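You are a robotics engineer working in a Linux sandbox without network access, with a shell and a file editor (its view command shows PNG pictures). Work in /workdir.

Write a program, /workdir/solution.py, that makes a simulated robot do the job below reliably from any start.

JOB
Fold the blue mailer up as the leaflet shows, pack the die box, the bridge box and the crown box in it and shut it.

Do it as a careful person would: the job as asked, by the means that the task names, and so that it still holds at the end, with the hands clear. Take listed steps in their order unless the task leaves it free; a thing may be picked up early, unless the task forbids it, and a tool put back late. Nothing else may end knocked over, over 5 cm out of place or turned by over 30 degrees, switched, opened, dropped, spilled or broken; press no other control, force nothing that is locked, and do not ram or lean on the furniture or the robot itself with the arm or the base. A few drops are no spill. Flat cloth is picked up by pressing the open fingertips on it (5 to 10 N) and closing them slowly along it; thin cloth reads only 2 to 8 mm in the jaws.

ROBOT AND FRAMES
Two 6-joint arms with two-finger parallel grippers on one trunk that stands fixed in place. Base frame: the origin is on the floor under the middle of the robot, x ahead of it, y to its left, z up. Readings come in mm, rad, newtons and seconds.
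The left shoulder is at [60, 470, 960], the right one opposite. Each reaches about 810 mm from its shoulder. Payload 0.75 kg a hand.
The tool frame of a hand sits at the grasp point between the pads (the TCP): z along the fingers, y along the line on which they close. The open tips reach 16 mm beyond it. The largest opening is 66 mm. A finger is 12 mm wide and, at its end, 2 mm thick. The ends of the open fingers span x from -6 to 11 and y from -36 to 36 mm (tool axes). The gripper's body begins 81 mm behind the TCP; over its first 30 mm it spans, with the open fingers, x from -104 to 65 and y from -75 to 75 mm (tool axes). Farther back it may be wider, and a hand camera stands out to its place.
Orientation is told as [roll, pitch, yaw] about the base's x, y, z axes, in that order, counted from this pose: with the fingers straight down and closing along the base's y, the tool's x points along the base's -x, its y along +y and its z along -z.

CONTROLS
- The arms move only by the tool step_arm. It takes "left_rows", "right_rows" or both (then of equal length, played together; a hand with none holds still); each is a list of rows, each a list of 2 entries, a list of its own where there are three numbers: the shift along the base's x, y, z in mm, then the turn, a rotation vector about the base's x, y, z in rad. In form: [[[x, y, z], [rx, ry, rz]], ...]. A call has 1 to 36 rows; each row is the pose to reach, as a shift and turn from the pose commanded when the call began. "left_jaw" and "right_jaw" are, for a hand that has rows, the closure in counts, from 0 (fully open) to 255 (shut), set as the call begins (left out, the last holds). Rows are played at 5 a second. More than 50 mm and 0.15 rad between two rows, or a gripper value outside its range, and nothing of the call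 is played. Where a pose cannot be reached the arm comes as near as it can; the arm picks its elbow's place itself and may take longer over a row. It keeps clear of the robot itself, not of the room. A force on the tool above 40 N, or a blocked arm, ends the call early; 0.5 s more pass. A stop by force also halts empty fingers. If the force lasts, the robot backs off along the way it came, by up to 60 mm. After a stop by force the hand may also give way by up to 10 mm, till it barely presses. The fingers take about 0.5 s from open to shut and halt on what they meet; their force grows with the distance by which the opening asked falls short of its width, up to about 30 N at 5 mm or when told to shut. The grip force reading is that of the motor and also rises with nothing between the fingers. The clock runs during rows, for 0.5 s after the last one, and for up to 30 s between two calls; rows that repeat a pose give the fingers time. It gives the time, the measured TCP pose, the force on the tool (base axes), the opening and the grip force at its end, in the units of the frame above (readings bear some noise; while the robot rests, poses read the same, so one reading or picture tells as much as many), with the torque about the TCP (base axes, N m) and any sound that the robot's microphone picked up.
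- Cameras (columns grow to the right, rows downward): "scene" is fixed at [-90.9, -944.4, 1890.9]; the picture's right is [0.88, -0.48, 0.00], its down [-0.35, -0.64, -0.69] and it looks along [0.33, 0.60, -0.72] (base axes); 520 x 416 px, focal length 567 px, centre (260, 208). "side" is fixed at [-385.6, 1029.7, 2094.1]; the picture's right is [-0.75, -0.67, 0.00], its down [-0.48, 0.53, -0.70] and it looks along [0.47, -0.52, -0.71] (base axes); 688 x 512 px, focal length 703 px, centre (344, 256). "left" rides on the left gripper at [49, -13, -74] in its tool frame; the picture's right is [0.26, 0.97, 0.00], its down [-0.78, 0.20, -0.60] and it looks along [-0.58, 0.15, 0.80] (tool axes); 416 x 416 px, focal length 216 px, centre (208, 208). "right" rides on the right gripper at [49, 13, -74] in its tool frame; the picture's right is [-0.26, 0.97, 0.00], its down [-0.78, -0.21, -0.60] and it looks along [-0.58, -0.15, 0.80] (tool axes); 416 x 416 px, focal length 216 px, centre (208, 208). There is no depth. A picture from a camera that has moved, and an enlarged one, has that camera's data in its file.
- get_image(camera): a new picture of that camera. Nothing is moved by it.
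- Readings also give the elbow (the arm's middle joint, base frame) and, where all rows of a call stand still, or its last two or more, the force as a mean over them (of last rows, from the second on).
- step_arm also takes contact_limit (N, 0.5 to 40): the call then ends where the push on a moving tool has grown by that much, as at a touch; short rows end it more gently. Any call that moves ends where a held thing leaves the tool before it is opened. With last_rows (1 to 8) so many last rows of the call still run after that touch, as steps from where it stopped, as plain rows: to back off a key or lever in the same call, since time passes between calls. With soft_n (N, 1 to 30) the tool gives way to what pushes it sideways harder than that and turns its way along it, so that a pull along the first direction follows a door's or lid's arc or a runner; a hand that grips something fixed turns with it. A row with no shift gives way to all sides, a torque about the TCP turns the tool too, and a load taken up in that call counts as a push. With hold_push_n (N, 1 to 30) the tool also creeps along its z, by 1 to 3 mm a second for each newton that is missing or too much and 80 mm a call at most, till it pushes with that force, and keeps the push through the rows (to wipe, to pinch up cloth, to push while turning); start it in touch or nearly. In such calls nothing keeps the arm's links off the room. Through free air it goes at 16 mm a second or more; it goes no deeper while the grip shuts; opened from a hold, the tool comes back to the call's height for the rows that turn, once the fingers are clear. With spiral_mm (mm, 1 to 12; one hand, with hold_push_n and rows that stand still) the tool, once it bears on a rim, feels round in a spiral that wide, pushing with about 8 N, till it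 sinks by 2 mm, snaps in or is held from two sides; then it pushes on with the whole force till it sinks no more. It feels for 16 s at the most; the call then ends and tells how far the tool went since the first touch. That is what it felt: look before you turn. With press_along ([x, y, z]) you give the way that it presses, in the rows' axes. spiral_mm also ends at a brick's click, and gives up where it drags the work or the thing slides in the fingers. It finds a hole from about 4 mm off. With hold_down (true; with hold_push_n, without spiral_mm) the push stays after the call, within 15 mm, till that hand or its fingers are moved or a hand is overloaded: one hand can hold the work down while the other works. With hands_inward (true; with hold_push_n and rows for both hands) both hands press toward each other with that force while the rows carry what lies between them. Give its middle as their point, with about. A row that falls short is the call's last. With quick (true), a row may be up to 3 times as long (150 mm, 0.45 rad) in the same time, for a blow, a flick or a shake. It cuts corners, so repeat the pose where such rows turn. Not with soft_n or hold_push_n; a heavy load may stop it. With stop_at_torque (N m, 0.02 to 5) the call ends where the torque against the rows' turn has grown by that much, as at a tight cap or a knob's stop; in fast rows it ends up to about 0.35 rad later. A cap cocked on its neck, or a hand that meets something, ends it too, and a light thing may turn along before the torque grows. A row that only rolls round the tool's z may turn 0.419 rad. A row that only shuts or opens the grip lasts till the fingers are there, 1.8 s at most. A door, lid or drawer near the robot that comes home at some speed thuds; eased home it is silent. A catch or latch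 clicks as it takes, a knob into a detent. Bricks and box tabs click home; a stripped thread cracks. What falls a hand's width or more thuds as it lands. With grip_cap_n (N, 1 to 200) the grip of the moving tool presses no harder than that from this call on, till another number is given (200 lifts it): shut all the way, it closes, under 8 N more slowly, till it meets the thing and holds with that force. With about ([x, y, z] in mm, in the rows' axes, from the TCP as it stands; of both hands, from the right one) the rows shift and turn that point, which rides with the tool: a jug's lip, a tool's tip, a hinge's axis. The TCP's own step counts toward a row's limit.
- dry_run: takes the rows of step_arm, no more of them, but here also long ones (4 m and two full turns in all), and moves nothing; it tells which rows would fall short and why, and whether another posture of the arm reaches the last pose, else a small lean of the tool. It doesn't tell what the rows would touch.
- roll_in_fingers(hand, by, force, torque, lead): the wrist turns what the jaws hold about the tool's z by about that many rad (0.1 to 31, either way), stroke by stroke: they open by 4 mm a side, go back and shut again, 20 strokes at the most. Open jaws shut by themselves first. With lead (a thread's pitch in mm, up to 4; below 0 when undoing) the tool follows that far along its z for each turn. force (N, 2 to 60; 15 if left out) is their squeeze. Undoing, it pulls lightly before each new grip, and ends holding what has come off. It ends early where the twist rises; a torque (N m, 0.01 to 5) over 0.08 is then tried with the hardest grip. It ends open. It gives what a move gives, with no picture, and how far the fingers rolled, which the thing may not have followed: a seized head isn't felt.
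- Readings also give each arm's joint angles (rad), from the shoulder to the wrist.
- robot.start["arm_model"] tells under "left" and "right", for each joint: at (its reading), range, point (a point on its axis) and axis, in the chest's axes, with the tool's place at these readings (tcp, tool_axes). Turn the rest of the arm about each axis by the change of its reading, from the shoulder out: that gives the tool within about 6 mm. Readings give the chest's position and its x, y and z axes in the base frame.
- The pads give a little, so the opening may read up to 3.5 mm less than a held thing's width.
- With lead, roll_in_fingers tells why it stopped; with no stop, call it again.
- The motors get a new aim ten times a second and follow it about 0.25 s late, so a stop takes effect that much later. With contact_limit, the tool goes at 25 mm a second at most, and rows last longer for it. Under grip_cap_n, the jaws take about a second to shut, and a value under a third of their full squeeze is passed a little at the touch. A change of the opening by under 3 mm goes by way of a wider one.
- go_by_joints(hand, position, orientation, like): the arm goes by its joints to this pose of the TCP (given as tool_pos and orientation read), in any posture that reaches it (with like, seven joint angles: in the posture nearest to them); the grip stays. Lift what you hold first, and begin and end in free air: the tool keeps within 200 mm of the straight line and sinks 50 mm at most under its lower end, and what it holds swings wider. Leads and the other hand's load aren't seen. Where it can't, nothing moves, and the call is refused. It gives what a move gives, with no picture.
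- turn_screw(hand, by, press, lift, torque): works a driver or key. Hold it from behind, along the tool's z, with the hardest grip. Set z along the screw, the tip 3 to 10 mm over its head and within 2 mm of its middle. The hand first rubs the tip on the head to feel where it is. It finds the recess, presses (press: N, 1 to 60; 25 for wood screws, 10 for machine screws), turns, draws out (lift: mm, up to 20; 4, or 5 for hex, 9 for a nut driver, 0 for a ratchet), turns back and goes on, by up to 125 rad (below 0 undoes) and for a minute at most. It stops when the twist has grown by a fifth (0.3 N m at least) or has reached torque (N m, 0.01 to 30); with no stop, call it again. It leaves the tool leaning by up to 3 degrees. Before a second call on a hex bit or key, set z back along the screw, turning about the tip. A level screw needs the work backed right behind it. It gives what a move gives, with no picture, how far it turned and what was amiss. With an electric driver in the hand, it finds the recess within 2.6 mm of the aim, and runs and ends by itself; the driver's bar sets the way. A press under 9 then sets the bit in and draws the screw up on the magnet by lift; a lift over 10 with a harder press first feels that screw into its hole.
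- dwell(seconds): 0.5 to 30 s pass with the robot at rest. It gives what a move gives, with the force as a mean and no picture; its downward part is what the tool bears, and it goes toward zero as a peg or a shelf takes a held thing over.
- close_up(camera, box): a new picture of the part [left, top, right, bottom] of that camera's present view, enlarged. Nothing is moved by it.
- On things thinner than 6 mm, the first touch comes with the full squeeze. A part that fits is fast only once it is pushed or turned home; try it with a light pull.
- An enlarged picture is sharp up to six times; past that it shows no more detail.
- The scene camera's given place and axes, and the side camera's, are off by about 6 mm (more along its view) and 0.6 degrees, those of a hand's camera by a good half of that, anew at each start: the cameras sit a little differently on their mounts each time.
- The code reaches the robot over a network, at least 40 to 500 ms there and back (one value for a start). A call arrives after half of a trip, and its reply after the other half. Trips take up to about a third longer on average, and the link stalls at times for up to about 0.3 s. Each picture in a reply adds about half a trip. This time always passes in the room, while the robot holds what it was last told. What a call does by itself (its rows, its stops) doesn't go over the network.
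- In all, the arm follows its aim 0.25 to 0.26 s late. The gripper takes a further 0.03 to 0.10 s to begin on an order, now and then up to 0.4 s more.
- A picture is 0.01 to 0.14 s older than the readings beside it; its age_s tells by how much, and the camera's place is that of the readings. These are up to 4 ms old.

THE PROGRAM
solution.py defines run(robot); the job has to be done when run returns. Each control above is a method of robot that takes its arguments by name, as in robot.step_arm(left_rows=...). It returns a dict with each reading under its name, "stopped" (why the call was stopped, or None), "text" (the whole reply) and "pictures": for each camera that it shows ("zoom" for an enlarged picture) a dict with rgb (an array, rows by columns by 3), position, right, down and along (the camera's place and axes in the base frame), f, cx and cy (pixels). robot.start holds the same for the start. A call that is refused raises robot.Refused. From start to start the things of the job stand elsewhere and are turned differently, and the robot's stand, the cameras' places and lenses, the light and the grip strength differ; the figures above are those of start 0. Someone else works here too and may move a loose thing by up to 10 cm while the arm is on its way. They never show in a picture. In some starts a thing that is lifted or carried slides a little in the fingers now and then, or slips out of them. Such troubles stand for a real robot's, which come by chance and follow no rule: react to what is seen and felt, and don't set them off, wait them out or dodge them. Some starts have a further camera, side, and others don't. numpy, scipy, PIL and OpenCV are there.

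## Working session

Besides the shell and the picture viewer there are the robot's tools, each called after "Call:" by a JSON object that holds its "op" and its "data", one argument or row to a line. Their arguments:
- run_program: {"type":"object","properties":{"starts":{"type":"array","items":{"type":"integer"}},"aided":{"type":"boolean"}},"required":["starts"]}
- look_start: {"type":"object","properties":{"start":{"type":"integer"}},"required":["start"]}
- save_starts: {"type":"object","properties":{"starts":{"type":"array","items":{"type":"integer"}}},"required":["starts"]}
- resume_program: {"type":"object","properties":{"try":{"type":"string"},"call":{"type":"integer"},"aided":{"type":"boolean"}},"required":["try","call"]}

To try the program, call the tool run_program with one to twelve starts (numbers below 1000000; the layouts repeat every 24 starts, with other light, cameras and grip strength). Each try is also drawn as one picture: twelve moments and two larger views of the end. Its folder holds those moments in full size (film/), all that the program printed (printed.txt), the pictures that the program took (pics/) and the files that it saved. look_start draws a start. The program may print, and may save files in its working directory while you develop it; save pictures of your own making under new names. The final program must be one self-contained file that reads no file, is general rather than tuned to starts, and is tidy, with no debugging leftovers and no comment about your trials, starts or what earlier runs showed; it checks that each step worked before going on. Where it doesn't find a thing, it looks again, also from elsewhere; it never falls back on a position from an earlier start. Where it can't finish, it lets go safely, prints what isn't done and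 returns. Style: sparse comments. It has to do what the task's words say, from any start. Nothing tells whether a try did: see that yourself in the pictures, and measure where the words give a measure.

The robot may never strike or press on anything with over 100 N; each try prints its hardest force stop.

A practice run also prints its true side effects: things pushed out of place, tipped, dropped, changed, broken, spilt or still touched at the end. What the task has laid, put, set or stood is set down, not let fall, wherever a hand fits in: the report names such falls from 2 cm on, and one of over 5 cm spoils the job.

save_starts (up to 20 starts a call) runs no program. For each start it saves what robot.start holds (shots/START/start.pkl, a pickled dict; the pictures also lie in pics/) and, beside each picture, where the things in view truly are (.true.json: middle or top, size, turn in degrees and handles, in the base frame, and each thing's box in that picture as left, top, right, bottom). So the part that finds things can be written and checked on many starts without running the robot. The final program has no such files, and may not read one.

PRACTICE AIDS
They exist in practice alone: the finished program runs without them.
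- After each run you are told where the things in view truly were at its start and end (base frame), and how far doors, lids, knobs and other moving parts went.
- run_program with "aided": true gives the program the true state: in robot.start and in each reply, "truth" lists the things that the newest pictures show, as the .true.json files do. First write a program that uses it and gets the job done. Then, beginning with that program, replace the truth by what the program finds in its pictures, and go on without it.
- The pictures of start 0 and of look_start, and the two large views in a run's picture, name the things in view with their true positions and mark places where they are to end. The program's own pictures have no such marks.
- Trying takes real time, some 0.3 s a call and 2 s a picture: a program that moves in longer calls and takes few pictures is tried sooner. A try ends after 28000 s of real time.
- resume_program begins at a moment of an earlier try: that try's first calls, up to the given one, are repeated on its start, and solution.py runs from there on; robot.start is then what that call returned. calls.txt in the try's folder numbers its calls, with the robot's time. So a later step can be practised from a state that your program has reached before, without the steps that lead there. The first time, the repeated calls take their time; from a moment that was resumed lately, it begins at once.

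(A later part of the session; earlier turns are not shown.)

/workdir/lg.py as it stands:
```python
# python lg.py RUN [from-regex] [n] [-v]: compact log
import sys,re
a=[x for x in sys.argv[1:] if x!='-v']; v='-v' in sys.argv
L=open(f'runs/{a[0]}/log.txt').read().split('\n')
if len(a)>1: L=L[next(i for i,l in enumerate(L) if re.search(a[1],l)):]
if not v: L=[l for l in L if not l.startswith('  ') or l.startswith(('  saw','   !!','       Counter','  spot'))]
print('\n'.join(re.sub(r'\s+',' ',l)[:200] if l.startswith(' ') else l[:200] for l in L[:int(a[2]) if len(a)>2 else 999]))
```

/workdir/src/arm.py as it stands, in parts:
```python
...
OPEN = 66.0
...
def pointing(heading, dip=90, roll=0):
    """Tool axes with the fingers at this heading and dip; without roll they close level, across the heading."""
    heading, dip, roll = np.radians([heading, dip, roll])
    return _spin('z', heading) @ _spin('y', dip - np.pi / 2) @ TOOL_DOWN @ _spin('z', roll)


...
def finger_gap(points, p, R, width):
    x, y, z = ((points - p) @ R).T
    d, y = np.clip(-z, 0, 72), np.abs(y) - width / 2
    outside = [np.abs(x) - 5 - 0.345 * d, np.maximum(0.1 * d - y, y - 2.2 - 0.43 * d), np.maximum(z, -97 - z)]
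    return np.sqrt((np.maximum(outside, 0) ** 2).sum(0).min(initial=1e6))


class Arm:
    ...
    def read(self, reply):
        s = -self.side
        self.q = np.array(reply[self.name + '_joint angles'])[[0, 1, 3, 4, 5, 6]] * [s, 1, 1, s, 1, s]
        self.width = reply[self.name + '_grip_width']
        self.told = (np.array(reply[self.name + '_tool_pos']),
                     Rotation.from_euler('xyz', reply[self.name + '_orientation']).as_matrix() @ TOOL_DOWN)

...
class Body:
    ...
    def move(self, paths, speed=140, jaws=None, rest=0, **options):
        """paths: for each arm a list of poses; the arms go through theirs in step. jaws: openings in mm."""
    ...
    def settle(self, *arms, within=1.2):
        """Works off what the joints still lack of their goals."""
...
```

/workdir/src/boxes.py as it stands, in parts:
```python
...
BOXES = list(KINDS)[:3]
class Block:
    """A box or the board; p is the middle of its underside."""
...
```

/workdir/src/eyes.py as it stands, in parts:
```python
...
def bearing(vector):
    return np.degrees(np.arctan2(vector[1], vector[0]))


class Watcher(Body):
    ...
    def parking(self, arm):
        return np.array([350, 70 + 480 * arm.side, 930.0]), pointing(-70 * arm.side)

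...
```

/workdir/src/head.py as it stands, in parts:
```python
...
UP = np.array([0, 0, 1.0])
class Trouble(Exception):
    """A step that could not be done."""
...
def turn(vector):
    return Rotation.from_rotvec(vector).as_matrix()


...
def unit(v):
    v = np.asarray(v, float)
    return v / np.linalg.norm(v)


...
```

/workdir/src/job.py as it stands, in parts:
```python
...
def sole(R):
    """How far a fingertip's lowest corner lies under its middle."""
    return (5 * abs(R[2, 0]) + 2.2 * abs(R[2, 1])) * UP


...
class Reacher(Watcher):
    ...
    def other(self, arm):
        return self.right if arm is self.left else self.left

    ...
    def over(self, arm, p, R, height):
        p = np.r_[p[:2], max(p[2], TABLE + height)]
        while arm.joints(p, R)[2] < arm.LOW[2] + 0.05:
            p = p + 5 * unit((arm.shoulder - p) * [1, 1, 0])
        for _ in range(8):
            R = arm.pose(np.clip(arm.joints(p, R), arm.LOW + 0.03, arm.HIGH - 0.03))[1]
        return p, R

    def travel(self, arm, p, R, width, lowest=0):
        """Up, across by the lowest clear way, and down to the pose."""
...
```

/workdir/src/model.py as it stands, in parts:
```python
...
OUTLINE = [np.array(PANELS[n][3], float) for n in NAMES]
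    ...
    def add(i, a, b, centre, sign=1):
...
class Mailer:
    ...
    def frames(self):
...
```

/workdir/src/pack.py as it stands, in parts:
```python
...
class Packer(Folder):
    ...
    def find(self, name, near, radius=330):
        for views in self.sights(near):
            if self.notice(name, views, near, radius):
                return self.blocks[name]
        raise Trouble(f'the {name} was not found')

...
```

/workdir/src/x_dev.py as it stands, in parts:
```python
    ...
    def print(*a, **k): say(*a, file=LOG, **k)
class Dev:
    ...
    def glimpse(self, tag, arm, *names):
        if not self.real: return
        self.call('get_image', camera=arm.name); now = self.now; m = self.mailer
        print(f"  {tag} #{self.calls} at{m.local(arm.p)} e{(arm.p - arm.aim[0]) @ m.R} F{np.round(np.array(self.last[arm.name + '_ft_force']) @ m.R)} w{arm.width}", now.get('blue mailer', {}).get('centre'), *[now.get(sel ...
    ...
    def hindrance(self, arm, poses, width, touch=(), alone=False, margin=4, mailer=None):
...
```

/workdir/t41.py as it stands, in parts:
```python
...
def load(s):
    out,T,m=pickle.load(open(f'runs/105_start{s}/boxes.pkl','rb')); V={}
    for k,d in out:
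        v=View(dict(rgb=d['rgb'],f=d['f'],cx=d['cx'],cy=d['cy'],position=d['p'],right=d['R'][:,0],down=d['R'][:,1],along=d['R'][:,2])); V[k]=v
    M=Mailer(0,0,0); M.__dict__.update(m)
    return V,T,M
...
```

```bash
cd /workdir; python - <<'E'
import pickle,glob,numpy as np,re
np.set_printoptions(precision=0,suppress=True,linewidth=200)
for r,lo,hi in (('108_start12',230,800),):
  for f in sorted(glob.glob(f'runs/{r}/state_*.pkl'),key=lambda f:int(re.findall(r'(\d+)\.pkl',f)[0])):
    n=int(re.findall(r'(\d+)\.pkl',f)[0])
    if lo<n<hi and (n<380 or n>700):
      d=pickle.load(open(f,'rb'))
      print(n,*[f"{(a['q']-a['goal'])*1000} tr{a['trim']*1000} q{np.round(a['goal'],2).tolist() if a['name']=='right' else ''}" for a in d['_arms']])
E
grep -n -i 'short\|reach' runs/108_start12/log.txt | head; sed -n '288,292p;336,344p' runs/108_start12/calls.txt | cut -c1-200; ls runs/108_start12 | grep -v 'state_\|^v\|^z'
```

```text
239 [-3. -1.  7.  2. -0. -1.] tr[-0. -0.  0. -0.  0. -0.] q [  8. -13.  -0. -66.  -5.   7.] tr[ 0. -3.  3. 10. -2. -1.] q[0.68, 1.13, 1.03, 1.31, 1.04, -1.61]
251 [-1. -0.  3.  0.  1. -0.] tr[-0. -0.  0. -0.  0. -0.] q [ 10. -10.  -3. -70.  -1.   9.] tr[ 0. -3.  3. 10. -2. -1.] q[0.68, 1.13, 1.03, 1.31, 1.04, -1.61]
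256 [-3. -2. -2.  7. -1. -3.] tr[-0. -0.  0. -0.  0. -0.] q [  7.  -7.  -1. -60.  -8.   0.] tr[ 0. -1.  0.  3. -1. -0.] q[0.72, 0.99, 1.31, 1.47, 0.85, -2.1]
280 [-9. -7.  4.  4.  5. -7.] tr[-0. -0.  0. -0.  0. -0.] q [  5. -10.   4. -65. -11.  -1.] tr[ 0. -1.  0.  3. -1. -0.] q[0.72, 0.99, 1.31, 1.47, 0.85, -2.1]
299 [-12.  15. -39.  20.  39. -24.] tr[0. 0. 0. 0. 0. 0.] q [ 12. -12.   6. -63. -15.   0.] tr[ 0. -1.  0.  3. -1. -0.] q[0.72, 0.99, 1.31, 1.47, 0.85, -2.1]
324 [ -9.   5. -34.  53.  42. -66.] tr[0. 1. 1. 2. 0. 0.] q [ 12. -12.   6. -58. -15.  -1.] tr[ 0. -1.  0.  3. -1. -0.] q[0.72, 0.99, 1.31, 1.47, 0.85, -2.1]
336 [ -4.   3. -32.  49.  42. -53.] tr[ 9.  0.  5. -3. -2.  5.] q [ 12. -12.   6. -60. -15.  -1.] tr[ 0. -1.  0.  3. -1. -0.] q[0.72, 0.99, 1.31, 1.47, 0.85, -2.1]
344 [-24.  -3. -11.  31.  -3. -54.] tr[ 0.  0.  3. -1. -0.  0.] q [  4.  14. -52.  -7.  32.  -1.] tr[ 0. -0.  0.  0. -0. -0.] q[1.14, 0.89, 0.71, -0.06, 1.47, 0.12]
348 [-11.   1. -20.  38.  12. -47.] tr[ 0.  0.  2. -1. -0.  0.] q [  4.  16. -58.  -7.  32.  -1.] tr[ 0. -0.  0.  0. -0. -0.] q[1.14, 0.89, 0.71, -0.06, 1.47, 0.12]
363 [-10.   6. -29.  24.  30. -29.] tr[ 1. -0.  4. -3. -3.  2.] q [  1.  -4. -18.  -0.  10.   4.] tr[ 0. -0.  0.  0. -0. -0.] q[0.78, 0.2, 1.88, 0.05, 0.84, -0.38]
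375 [-3. -2. -0. -2.  2. 15.] tr[-10.   2.  22.  17. -36. -19.] q [  5.  24. -64.  -6.  32.  -5.] tr[ 0. -0.  0.  0. -0. -0.] q[1.07, 0.97, 0.56, -0.03, 1.55, -0.29]
708 [-31.  -3. -18.  34.   2. -57.] tr[-0.  0.  0.  0. -0. -0.] q [ 4. -8.  1. -9. -2. 10.] tr[ -1.  -3.  15.   3. -13.  -0.] q[1.15, 0.67, 1.23, -0.13, 0.93, 0.17]
733 [ -6.   7. -31.  22.  21. -26.] tr[-0.  0.  1. -0. -0.  0.] q [  1. -13.  -6.  -5.   4.   1.] tr[-2.  0.  1.  0. -1. -1.] q[0.81, 0.23, 1.83, 0.04, 0.85, -0.34]
743 [-10.   7. -38.  24.  20. -26.] tr[-0.  0.  1. -0. -0.  0.] q [ -1. -17.  -3.  -5.   3.   1.] tr[-2.  0.  1.  0. -1. -1.] q[0.81, 0.23, 1.83, 0.04, 0.85, -0.34]
87:could not lock the left side: a move was cut short: stopped in row 2 (left hand): the held thing left the tool; the commanded pose is now the measured one
288 446.3 s step_arm
289 446.4 s get_image
290 447.2 s step_arm
291 448.0 s step_arm
292 449.3 s step_arm
336 505.9 s get_image
337 511.9 s step_arm
338 513.1 s step_arm
339 514.1 s step_arm
340 516.1 s step_arm
341 520.7 s step_arm
342 520.8 s close_up
343 521.0 s close_up
344 521.1 s get_image
calls.txt
film
film.png
log.txt
pics
printed.txt
solution.py
```

```bash
cd /workdir; cat src/eyes.py; sed -n '/^def fit/,$p' src/vision.py; cat src/boxes.py | head -40
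```

```text
# ---------------------------------------------------------------- looking
GAZE, PAST_FINGERS = unit([-0.4, 0, 0.92]), unit([-0.17, 0, 1])
EYE = np.array([46.0, 0, -90])


def bearing(vector):
    return np.degrees(np.arctan2(vector[1], vector[0]))


class Watcher(Body):
    """The robot with its cameras and what it knows of the mailer."""

    def __init__(self, robot):
        super().__init__(robot)
        self.fixed = {name: View(picture) for name, picture in robot.start['pictures'].items()
                      if name in ('scene', 'side')}
        self.trusted = set()
        self.mailer = Mailer(380, 200, 0)

    def hand_view(self, arm):
        picture = self.call('get_image', camera=arm.name)['pictures'][arm.name]
        view = View(picture)
        view.place = arm.camera(picture)
        p, R = arm.tool(arm.q + arm.offset)
        cp, cR = mounted(view.place, arm.mount)
        view.p, view.R = p + R @ cp, R @ cR
        view.cov = np.diag([0.7] * 3 + [0.003] * 3) ** 2
        view.cover(self.left.balls() + self.right.balls())
        return view

    def fixed_view(self, name, centre=None, radius=None):
        """A fixed camera's picture, whole or enlarged round a point."""
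        known = self.fixed[name]
        if centre is None:
            view = View(self.call('get_image', camera=name)['pictures'][name])
        else:
            px, c = known.project(centre)
            size = np.array([known.width, known.height])
            half = min(radius * known.f / c[2] / known.height, 0.5) * size
            px = np.clip(px, half, size - half)
            box = [int(k) for k in (*(px - half), *(px + half))]
            view = View(self.call('close_up', camera=name, box=box)['pictures']['zoom'])
        view.p, view.R = known.p.copy(), known.R.copy()
        view.cov = np.diag([1.0] * 3 + [0.0005] * 3) ** 2
        view.cover(self.left.balls() + self.right.balls())
        return view

    def viewpoint(self, arm, R, target, distance, gaze=GAZE):
        """A pose with these axes from which the hand's camera sees the target, drawn back till it is in reach."""
        p = target - R @ (EYE + gaze * distance)
        while arm.joints(p, R)[2] < 0.55:
            p = p + 10 * unit(arm.shoulder + [150, 0, -50] - p)
        return p, R

    def park(self, *arms):
        self.move({arm: [self.parking(arm)] for arm in arms})

    def parking(self, arm):
        return np.array([350, 70 + 480 * arm.side, 930.0]), pointing(-70 * arm.side)

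    def find_blank(self):
        for arm in self.arms:
            self.jump(arm, *self.parking(arm))
        self.move({arm: [arm.aim] for arm in self.arms}, jaws={arm: OPEN for arm in self.arms})
        for y in (None, 400, 250):
            if y:
                self.move({self.left: [((300, y, 1020), pointing(-40))]})
            for views in ([self.fixed_view(name) for name in self.fixed], [self.hand_view(self.left)]):
                self.mailer, score = locate(self.mailer, views, np.radians(np.arange(-180, 180, 6)))
                if score > 0.45:
                    return
        raise Trouble('the blank was not found')

    def align(self, view, shift, twist):
        """Corrects a poorly known camera by the flat blank; tells whether enough of that was seen."""
        m = self.mailer
        seen, _ = locate(m, [view], m.yaw + np.radians([-8, -4, 0, 4, 8]))
        if np.linalg.norm(seen.p - m.p) < 130:
            spin = turn([0, 0, m.yaw - seen.yaw])
            view.p, view.R = m.p + spin @ (view.p - seen.p), spin @ view.R
        view.cov = np.diag([shift] * 3 + [twist] * 3) ** 2
        fit(m, [view], unsure(), reaches=(25, 20, 15, 12, 8, 5, 3, 2, 1.5, 1.5))
        return view.found.sum() > max(100, 0.45 * view.expected.sum())

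    def calibrate(self):
        """Pictures of the flat blank from several poses tell where hands and cameras truly are."""
        poses = {self.left: [(-70, 90, 0), (-90, 55, -100), (-110, 75, 0), (-30, 70, 60), (0, 90, 0)],
                 self.right: [(70, 90, 0), (70, 58, 100), (90, 75, 20), (60, 60, -80), (40, 85, 0)]}
        for attempt in range(3):
            shots, views = [], {arm: [] for arm in self.arms}
            for k in range(5):
                self.move({arm: [self.viewpoint(arm, pointing(*poses[arm][k]),
                                                self.mailer.p + [40, 90 * arm.side, 0], 250 + 30 * attempt)]
                           for arm in self.arms}, rest=1)
                for arm in self.arms:
                    view = self.hand_view(arm)
                    views[arm].append(view)
                    if self.align(view, 25, 0.06):
                        shots.append((arm, arm.q, view.place, view))
            fingers = {}
            for arm in self.arms:
                fingers[arm], arm.mount = finger_errors(views[arm], views[arm][0].place)
            misfit = adjust(self.arms, self.mailer, shots, fingers) if shots else []
            good = [shot[0] for shot, error in zip(shots, misfit) if error < 2]
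            print('calibration misfit', np.round(misfit, 1))
            if min(good.count(arm) for arm in self.arms) >= 4:
                break
            self.find_blank()
        else:
            raise Trouble('the arms could not be calibrated')

    def calibrate_fixed(self):
        for name, known in self.fixed.items():
            view = self.fixed_view(name, self.mailer.at(70, 0, 0), 270)
            if self.align(view, 20, 0.02):
                known.p, known.R = view.p, view.R
                self.trusted.add(name)


def fit(mailer, views, sigma, reaches=(12, 8, 5, 3, 2, 1.5, 1.5), trust=np.ones(len(NAMES))):
    """Moves the mailer and the views' cameras till the model's edges lie on the pictures' edges.

    sigma: how unsure shift (3), turn (3) and the creases are beforehand. reaches: search widths in mm.
    Returns how unsure they are afterwards; each view gets its cov and the share of edges found."""
    count = 5 + len(NAMES)
    size = count + 6 * len(views)
    prior = np.zeros((size, size))
    prior[:count, :count] = np.diag(1 / np.maximum(sigma, 1e-5) ** 2)
    for k, view in enumerate(views):
        at = slice(count + 6 * k, count + 6 * k + 6)
        prior[at, at] = np.linalg.inv(view.cov)
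    moved = np.zeros(size)
    for reach in reaches:
        Rs, ps = frames = mailer.frames()
        axes = np.einsum('nij,nj->ni', Rs, AXIS)[1:]
        pivots = (ps + np.einsum('nij,nj->ni', Rs, PIVOT))[1:]
        rows, offsets, weights, scales, owners = [], [], [], [], []
        for k, view in enumerate(views):
            panel, X, px, normal, either = edges_in_view(mailer, view, frames)
            view.found, view.expected = np.zeros((2, len(NAMES)))
            if len(X) < 5:
                continue
            view.expected = np.bincount(panel, view.sample(view.dark, (px + 3 * normal)[:, None])[:, 0] < 0.5, len(NAMES))
            c = view.project(X)[1]
            mm = c[:, 2] / view.f
            offset, strength = find_edges(view, px, normal, either, int(np.clip(reach / np.median(mm), 2.5, 40)))
            pull = np.column_stack([normal, -(normal * c[:, :2]).sum(1) / c[:, 2]]) @ view.R.T
            J = np.zeros((len(X), size))
            J[:, :3], J[:, 3:6] = pull, np.cross(X - mailer.p, pull)
            J[:, 6:count] = np.einsum('nji,ni->nj', np.cross(axes, X[:, None] - pivots), pull) * MOVES[panel, 1:]
            J[:, count + 6 * k:count + 6 * k + 6] = -np.hstack([pull, np.cross(X - view.p, pull)])
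            rows.append(J)
            offsets.append(offset * mm)
            weights.append(trust[panel] * strength / (1.2 ** 2 + mm ** 2))
            scales.append(np.maximum(0.4 * reach, 0.8 * mm))
            owners.append((view, panel, strength))
        if not rows:
            return np.asarray(sigma)
        J, offset, weight, scale = map(np.concatenate, (rows, offsets, weights, scales))
        step = np.zeros(size)
        for _ in range(4):
            robust = 1 / (1 + ((offset - J @ step) / scale) ** 2) ** 2
            Jw = J * (weight * robust)[:, None]
            H = Jw.T @ J + prior
            step = np.linalg.solve(H, Jw.T @ offset - prior @ moved)
        moved += step
        mailer.p, mailer.R = mailer.p + step[:3], turn(step[3:6]) @ mailer.R
        mailer.angle[1:] += step[6:count]
        for k, view in enumerate(views):
            s = step[count + 6 * k:count + 6 * k + 6]
            view.p, view.R = view.p + s[:3], turn(s[3:]) @ view.R
        for view, panel, strength in owners:
            view.found = np.bincount(panel, (strength > 0.3) * (robust[:len(panel)] > 0.2), len(NAMES))
            robust = robust[len(panel):]
    cov = np.linalg.inv(H)
    for k, view in enumerate(views):
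        view.cov_after = cov[count + 6 * k:count + 6 * k + 6, count + 6 * k:count + 6 * k + 6]
    return np.sqrt(np.diag(cov)[:count])


def agreement(mailer, views):
    """How well the model explains the pictures: edges where it has them, and blue all over its silhouette."""
    Rs, ps = frames = mailer.frames()
    total = 0
    for view in views:
        _, X, px, normal, either = edges_in_view(mailer, view, frames)
        if len(X) < 5:
            continue
        mm = np.linalg.norm(mailer.p - view.p) / view.f
        offset, strength = find_edges(view, px, normal, either, int(max(3, 3 / mm)))
        total += (strength * np.exp(-0.5 * (offset * mm) ** 2 / (1.5 ** 2 + mm ** 2))).sum()
        total -= 0.25 * (view.sample(view.dark, px[:, None]) < 0.5).sum()
        shape = np.zeros(view.votes.shape, np.uint8)
        for R, p, outline in zip(Rs, ps, OUTLINE):
            corners, c = view.project(p + outline @ R[:, :2].T)
            if c[:, 2].min() > 10:
                cv2.fillPoly(shape, [np.round(4 * corners - 4).astype(np.int32)], 1, shift=3)
        total += (view.votes * shape).sum() * (2 * mm) ** 2 / 80
    return total


def estimate(mailer, views, sigma):
    """Like fit, but creases that are very unsure are first tried over their whole range."""
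    loose = np.r_[False, sigma[6:] > 0.07]
    fit(mailer, [copy.copy(view) for view in views], np.where(np.r_[[False] * 5, loose], 0, sigma),
        trust=1.0 - MOVES[:, loose].any(1))
    expected = mailer.angle.copy()
    for i in np.tile(np.flatnonzero(loose), 1 + (loose.sum() > 1)):
        offsets = np.arange(-3 * sigma[5 + i], 3 * sigma[5 + i], 0.05)
        offsets = offsets[(expected[i] + offsets > -0.15) | (expected[i] < -0.15)]
        scores = []
        for offset in offsets:
            mailer.angle[i] = expected[i] + offset
            scores.append(agreement(mailer, views) - 1.5 * (offset / sigma[5 + i]) ** 2)
        mailer.angle[i] = expected[i] + offsets[np.argmax(scores)]
    fit(mailer, views, np.minimum(sigma, np.r_[3, 3, 3, np.full(len(NAMES) + 2, 0.04)]), reaches=(4, 3, 2, 1.5))
    # Pictures tell angles only to some degrees, so small departures from what was expected count for little.
    change = mailer.angle - expected
    mailer.angle = expected + change * np.clip(np.abs(change) / 0.2, 0.2, 1)


def unsure(shift=0.0, yaw=0.0, lift=0.0, tilt=0.0, creases=0.0, **named):
    """The sigma for fit, from mm and degrees."""
    sigma = np.r_[shift, shift, lift, np.radians([tilt, tilt, yaw]), np.full(len(NAMES) - 1, np.radians(creases))]
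    for i, name in enumerate(NAMES):
        kind = name if isinstance(name, str) else name[0]
        if kind in named:
            sigma[5 + i] = np.radians(named[kind])
    return sigma


def locate(mailer, views, yaws, scale=4.0):
    """Searches the whole table for the mailer's silhouette; gives the best match and how well it matches."""
    xs, ys = np.arange(-100, 1000, scale), np.arange(-600, 900, scale)
    grid = np.stack(np.broadcast_arrays(xs[:, None], ys, TABLE + CARD), -1)
    maps = []
    for view in views:
        px, c = view.project(grid)
        seen = view.within(px) & (c[..., 2] > 30)
        px = np.clip(px, -5, 2000)
        blue, hidden = view.sample(view.tint, px) > 0.25, view.sample(view.dark, px) > 0.5
        maps.append((seen * np.where(blue, 1, np.where(hidden, -0.1, -1))).astype(np.float32))
    half, best = int(330 / scale), (-1, mailer)
    for yaw in yaws:
        trial = mailer.copy()
        trial.R = turn([0, 0, yaw])
        Rs, ps = trial.frames()
        score, area = 0, 0
        for view, seen in zip(views, maps):
            shape = np.zeros((2 * half + 1, 2 * half + 1), np.uint8)
            for R, p, outline in zip(Rs, ps, OUTLINE):
                d = p + outline @ R[:, :2].T - view.p
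                flat = view.p + d * ((TABLE + CARD - view.p[2]) / np.minimum(d[:, 2:], -20)) - trial.p
                cv2.fillConvexPoly(shape, np.round(flat[:, 1::-1] / scale + half).astype(np.int32), 1)
            rim = cv2.dilate(shape, np.ones((9, 9), np.uint8)) - shape
            score = score + cv2.filter2D(seen, -1, shape.astype(np.float32), borderType=cv2.BORDER_CONSTANT)
            score = score - cv2.filter2D(np.maximum(seen, 0), -1, rim.astype(np.float32), borderType=cv2.BORDER_CONSTANT)
            area += int(shape.sum())
        i, j = np.unravel_index(score.argmax(), score.shape)
        if score[i, j] / area > best[0]:
            trial.p = np.array([xs[i], ys[j], TABLE + CARD / 2])
            best = score[i, j] / area, trial
    return best[1], best[0]




def share_found(views):
    return sum(view.found.sum() for view in views) / (sum(view.expected.sum() for view in views) + 30)
# ---------------------------------------------------------------- the other things
# name: size, the patch that marks its top, and how that stands out, from the logarithms of red, green and blue
KINDS = {
    'die box': ((50, 62, 20), (49, 61), lambda r, g, b: np.minimum(np.minimum(r, g), b) / 0.25),
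    'bridge box': ((56, 38, 18), (46, 27.5), lambda r, g, b: (b - r) / 0.5),
    'crown box': ((40, 40, 18), (32, 29), lambda r, g, b: (np.maximum(r, b) - g) / 0.2),
    'board': ((85, 240, 5), (85, 240), lambda r, g, b: (b - 2 * r) / 0.15),
}
BOXES = list(KINDS)[:3]


class Block:
    """A box or the board; p is the middle of its underside."""

    def __init__(self, name, p, yaw):
        self.name, self.size, self.p, self.yaw = name, np.array(KINDS[name][0], float), np.array(p, float), yaw
        self.R = turn(yaw * UP)
        a, b = (np.linspace(-half, half, 2 + int(half / 4.5)) for half in self.size[:2] / 2)
        self.top = self.p + np.stack(np.broadcast_arrays(a[:, None], b, self.size[2]), -1).reshape(-1, 3) @ self.R.T

    def gap(self, points):
        """How far, seen from above, the nearest of these points is; below zero if it lies inside."""
        off = np.abs((points - self.p) @ self.R[:, :2]) - self.size[:2] / 2
        return (np.linalg.norm(np.maximum(off, 0), axis=1) + np.minimum(off.max(1), 0)).min()


def from_above(view, centre, half, step):
    """The view laid on the level plane through centre, as logarithms of its colours, and where it shows nothing."""
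    offsets = np.arange(-half, half + 1) * step
    px, c = view.project(centre + np.stack(np.broadcast_arrays(offsets[:, None], offsets, 0), -1))
    px = np.clip(px, -5, 2000)
    hidden = ~view.within(px) | (c[..., 2] < 30) | (view.sample(view.dark, px) > 0.5)
    return np.log(view.sample(view.rgb, px).astype(np.float32) + 8), hidden


def match(name, view, centre, radius, step, yaws):
    """The likeliest place of a block round centre, and the share of its outline that was seen there."""
    size, patch, contrast = KINDS[name]
    a, b = np.array(patch) / 2 / step
    half, span = int(radius / step + np.hypot(a, b) + 6), max(1, round((4 if name == 'board' else 1.7) / step))
```

```bash
cd /workdir
cat > src/board.py <<'E'
# ---------------------------------------------------------------- the board
# Places on the table are complex numbers here.
def flat(p):
    return p[..., 0] + 1j * p[..., 1]


def level(z):
    return np.array([z.real, z.imag, 0])


def _pushes(spread=95.0):
    """How the board goes before a fingertip that sticks to its edge, in its own axes and for ever longer ways.

    Gives the point touched, the edge's inward normal, the fingertip's way, and the board's shift and turn."""
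    edges = [(normal * (1j * offset - depth), normal, normal * np.exp(1j * np.radians(slant)))
             for axis, depth, offsets in ((1, 42.5, range(-100, 101, 20)), (1j, 120, (-24, 0, 24)))
             for normal in (axis, -axis) for offset in offsets for slant in range(-36, 37, 12)]
    point, normal, way = np.array(edges).T
    shift, spin, steps = 0, 0, []
    for length in range(2, 121, 2):
        lever = point * np.exp(1j * spin)
        rate = (lever.conj() * way).imag / (spread ** 2 + abs(lever) ** 2)
        drift = way - 1j * lever * rate
        sticks = abs(np.angle(drift * (normal * np.exp(1j * spin)).conj())) < np.radians(24)
        shift, spin = shift + np.where(sticks, 2 * drift, 1e4), spin + 2 * rate
        if length % 10 == 0:
            steps.append((point, normal, way * length, shift, spin))
    point, normal, way, shift, spin = np.transpose(steps, (1, 2, 0))[:, abs(steps[0][3]) < 1e3]
    return point, normal, way, shift, spin.real


POINT, NORMAL, WAY, SHIFT, SPIN = _pushes()
RIM = np.r_[[x + 1j * y for x in (-42.5, 42.5) for y in np.linspace(-120, 120, 11)], 120j, -120j]


def clearance(*mailers):
    """A function that tells how far places are from these mailers, seen from above; below zero inside them."""
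    free = np.ones((500, 500), np.uint8)
    for m in mailers:
        for R, p, outline in zip(*m.frames(), OUTLINE):
            cv2.fillConvexPoly(free, np.round((p + outline @ R[:, :2].T)[:, :2] / 2 + [0, 250]).astype(np.int32), 0)
    distance = 2 * (cv2.distanceTransform(free, cv2.DIST_L2, 5) - cv2.distanceTransform(1 - free, cv2.DIST_L2, 5))
    return lambda z: distance[np.clip(z.imag / 2 + 250.5, 0, 499).astype(int), np.clip(z.real / 2 + 0.5, 0, 499).astype(int)]


def rim(z, yaw):
    return z[..., None] + np.exp(1j * yaw)[..., None] * RIM


class Mover(Packer):
    def inland(self, z):
        """How far places are from the table's near and right edges."""
        return np.minimum(z.real - self.near, z.imag - self.right_edge)

    def can_touch(self, z, normal, overhang):
        """Whether a hand gets to these places without leaning over the board by more than overhang degrees."""
        reached = False
        for arm in self.arms:
            back = flat(arm.shoulder) - z
            lean = np.interp(abs(back), (585, 640, 725), (0, 14, 40))
            reached = reached | (abs(back) < 725) & (lean * (back * normal.conj()).real < overhang * abs(back))
        return reached & (self.inland(z) > 9)

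    def routes(self, fault):
        """The first pushes of those series of up to three that best mend this fault of the board's place, best first."""
        board, gap = self.blocks['board'], clearance(self.mailer)
        overhang = 8 if any(board.gap(self.blocks[name].p[None]) < 0 for name in BOXES if name in self.blocks) else 28

        def room(z, yaw):
            edge = rim(z, yaw)
            leaflet = np.maximum(682 - edge.real, np.minimum(-35 - edge.imag, 770 - edge.real))
            return np.minimum(np.minimum(gap(edge) - 6, leaflet).min(-1), self.inland(z) - 36)

        z, yaw, first, spent = np.array([flat(board.p)]), np.array([board.yaw]), None, np.zeros(1)
        least, found = min(0, room(z, yaw)[0]), []
        for _ in range(3):
            z, yaw = z[:, None, None], yaw[:, None, None]
            axes = np.exp(1j * yaw)
            touch, z, yaw = z + axes * POINT, z + axes * SHIFT, yaw + SPIN
            good = self.can_touch(touch, axes * NORMAL, overhang) & self.can_touch(touch + axes * WAY, axes * NORMAL, overhang)
            good &= gap(touch) > 22
            good[good] = room(z[good], yaw[good]) >= least
            before, *push = np.nonzero(good := np.logical_and.accumulate(good, -1))
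            z, yaw = z[good], yaw[good]
            first = np.column_stack(push) if first is None else first[before]
            spent = spent[before] + 5 + abs(WAY[tuple(push)]) / 30 + 8 * abs(SPIN[tuple(push)])
            cost = spent + fault(z, yaw)
            order = np.argsort(cost)
            found += [(cost[k], tuple(first[k])) for k in order[:400]]
            cells = np.round(np.column_stack([z.real / 20, z.imag / 20, yaw / 0.15])[order])
            kept = order[np.sort(np.unique(cells, axis=0, return_index=True)[1])[:200]]
            z, yaw, first, spent = z[kept], yaw[kept], first[kept], spent[kept]
        return list(dict.fromkeys(push for _, push in sorted(found)))

    def pusher(self, push):
        """An arm and the poses of its shut hand for this push: before the edge, at it, and at the end."""
        board = self.blocks['board']
        point, normal, way = (board.R @ level(z[push]) for z in (POINT, NORMAL, WAY))
        for dip, arm, aside, roll in itertools.product(range(85, 40, -5), self.arms[::-1], (0, 20, -20), (0, 45, -45, 90, -90)):
            R = pointing(bearing(board.p + point + way / 2 - arm.shoulder) + aside, dip, roll)
            p = board.p + point + sole(R) + 0.5 * UP
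            if arm.room([(p, R), (p + way, R)]) < 0.04:
                continue
            while finger_gap(board.top, p, R, 0) < 0.5:
                p = p - normal
            poses = [(p - 9 * normal, R), (p, R), (p + way, R)]
            if not (self.hindrance(arm, poses[:2], 0, ['board'], alone=True, margin=2)
                    or self.hindrance(arm, poses[2:], 0, list(self.blocks), alone=True)):
                return arm, poses

    def push_board(self, _, fault):
        """Slides the board, with what stands on it, by one push."""
        for push in self.routes(fault)[:60]:
            if found := self.pusher(push):
                break
        else:
            raise Trouble('the board cannot be pushed')
        arm, ((before, R), (touch, _), (end, _)) = found
        board, force = self.blocks['board'], 1.5 * unit(end - touch)
        self.travel(self.other(arm), *self.parking(self.other(arm)), OPEN)
        self.travel(arm, before + 9 * UP, R, 0, 50)
        self.settle(arm)
        self.move({arm: [(before, R, -UP)]}, speed=30)
        self.done.add('board moved')
        for p in np.linspace(touch, end, 2 + int(abs(WAY[push]) / 35))[1:]:
            self.move({arm: [(p, R, force - UP)]}, speed=45)
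            self.settle(arm, within=4)
            self.glimpse('push', arm)
        self.move({arm: [(arm.p - 6 * force + 4 * UP, R), self.over(arm, end - 10 * force, R, 70)]}, speed=70)
        self.travel(arm, *self.parking(arm), OPEN)
        print('   push', arm.name, POINT[push], np.round(WAY[push]), 'from', board.p[:2], np.degrees(board.yaw).round(), 'expect',
              (board.p + board.R @ level(SHIFT[push]))[:2], np.degrees(board.yaw + SPIN[push]).round())
        self.blocks['board'] = Block('board', board.p + board.R @ level(SHIFT[push]), board.yaw + SPIN[push])
        moved = self.find('board', self.blocks['board'].p, 30 + abs(WAY[push]) / 2)
        for name, box in self.blocks.items():
            if name in BOXES and board.gap(box.p[None]) < 0:
                self.blocks[name] = Block(name, moved.p + moved.R @ board.R.T @ (box.p - board.p), box.yaw + moved.yaw - board.yaw)

    def displaced(self, z, yaw):
        """By how much the board is farther from where it was found than it should end."""
        return np.maximum(0, abs(z - flat(self.home.p)) - 18) + np.maximum(0, np.degrees(abs(yaw - self.home.yaw)) - 10)

    def awkward(self, blanks):
        """A measure of how much the board hinders these blanks, or keeps its boxes from the right hand."""
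        board, gap, shoulder = self.blocks['board'], clearance(*blanks), flat(self.right.shoulder)
        seats = [flat((self.blocks[name].p - board.p) @ board.R) for name in BOXES if name in self.blocks]

        def fault(z, yaw):
            total = np.maximum(0, 14 - gap(rim(z, yaw)).min(-1))
            for seat in seats:
                away = (z - shoulder) * np.exp(-1j * yaw) + seat
                wrist = np.hypot(np.maximum(0, abs(away.real) - 15), np.maximum(0, abs(away.imag) - 125))
                total = total + np.maximum(0, wrist - 585) / 2
            return total
        return fault
E
python - <<'E'
s=open('/workdir/mk.py').read(); print(s)
E
```

```text
import sys,base64,zlib,os
# mk.py exp [state.pkl] : builds solution.py for an experiment
parts=[p for p in ['head','model','vision','arm','calib','eyes','boxes','job','pack','task'] if os.path.exists(f'src/{p}.py')]
s=''.join(open(f'src/{p}.py').read().rstrip('\n')+'\n\n\n' for p in parts+['x_dev',sys.argv[1]])
if len(sys.argv)>2: s+='BLOB = %r\n'%base64.b64encode(zlib.compress(open(sys.argv[2],'rb').read())).decode()
else: s+='BLOB = None\n'
open('solution.py','w').write(s); compile(s,'s','exec')
```

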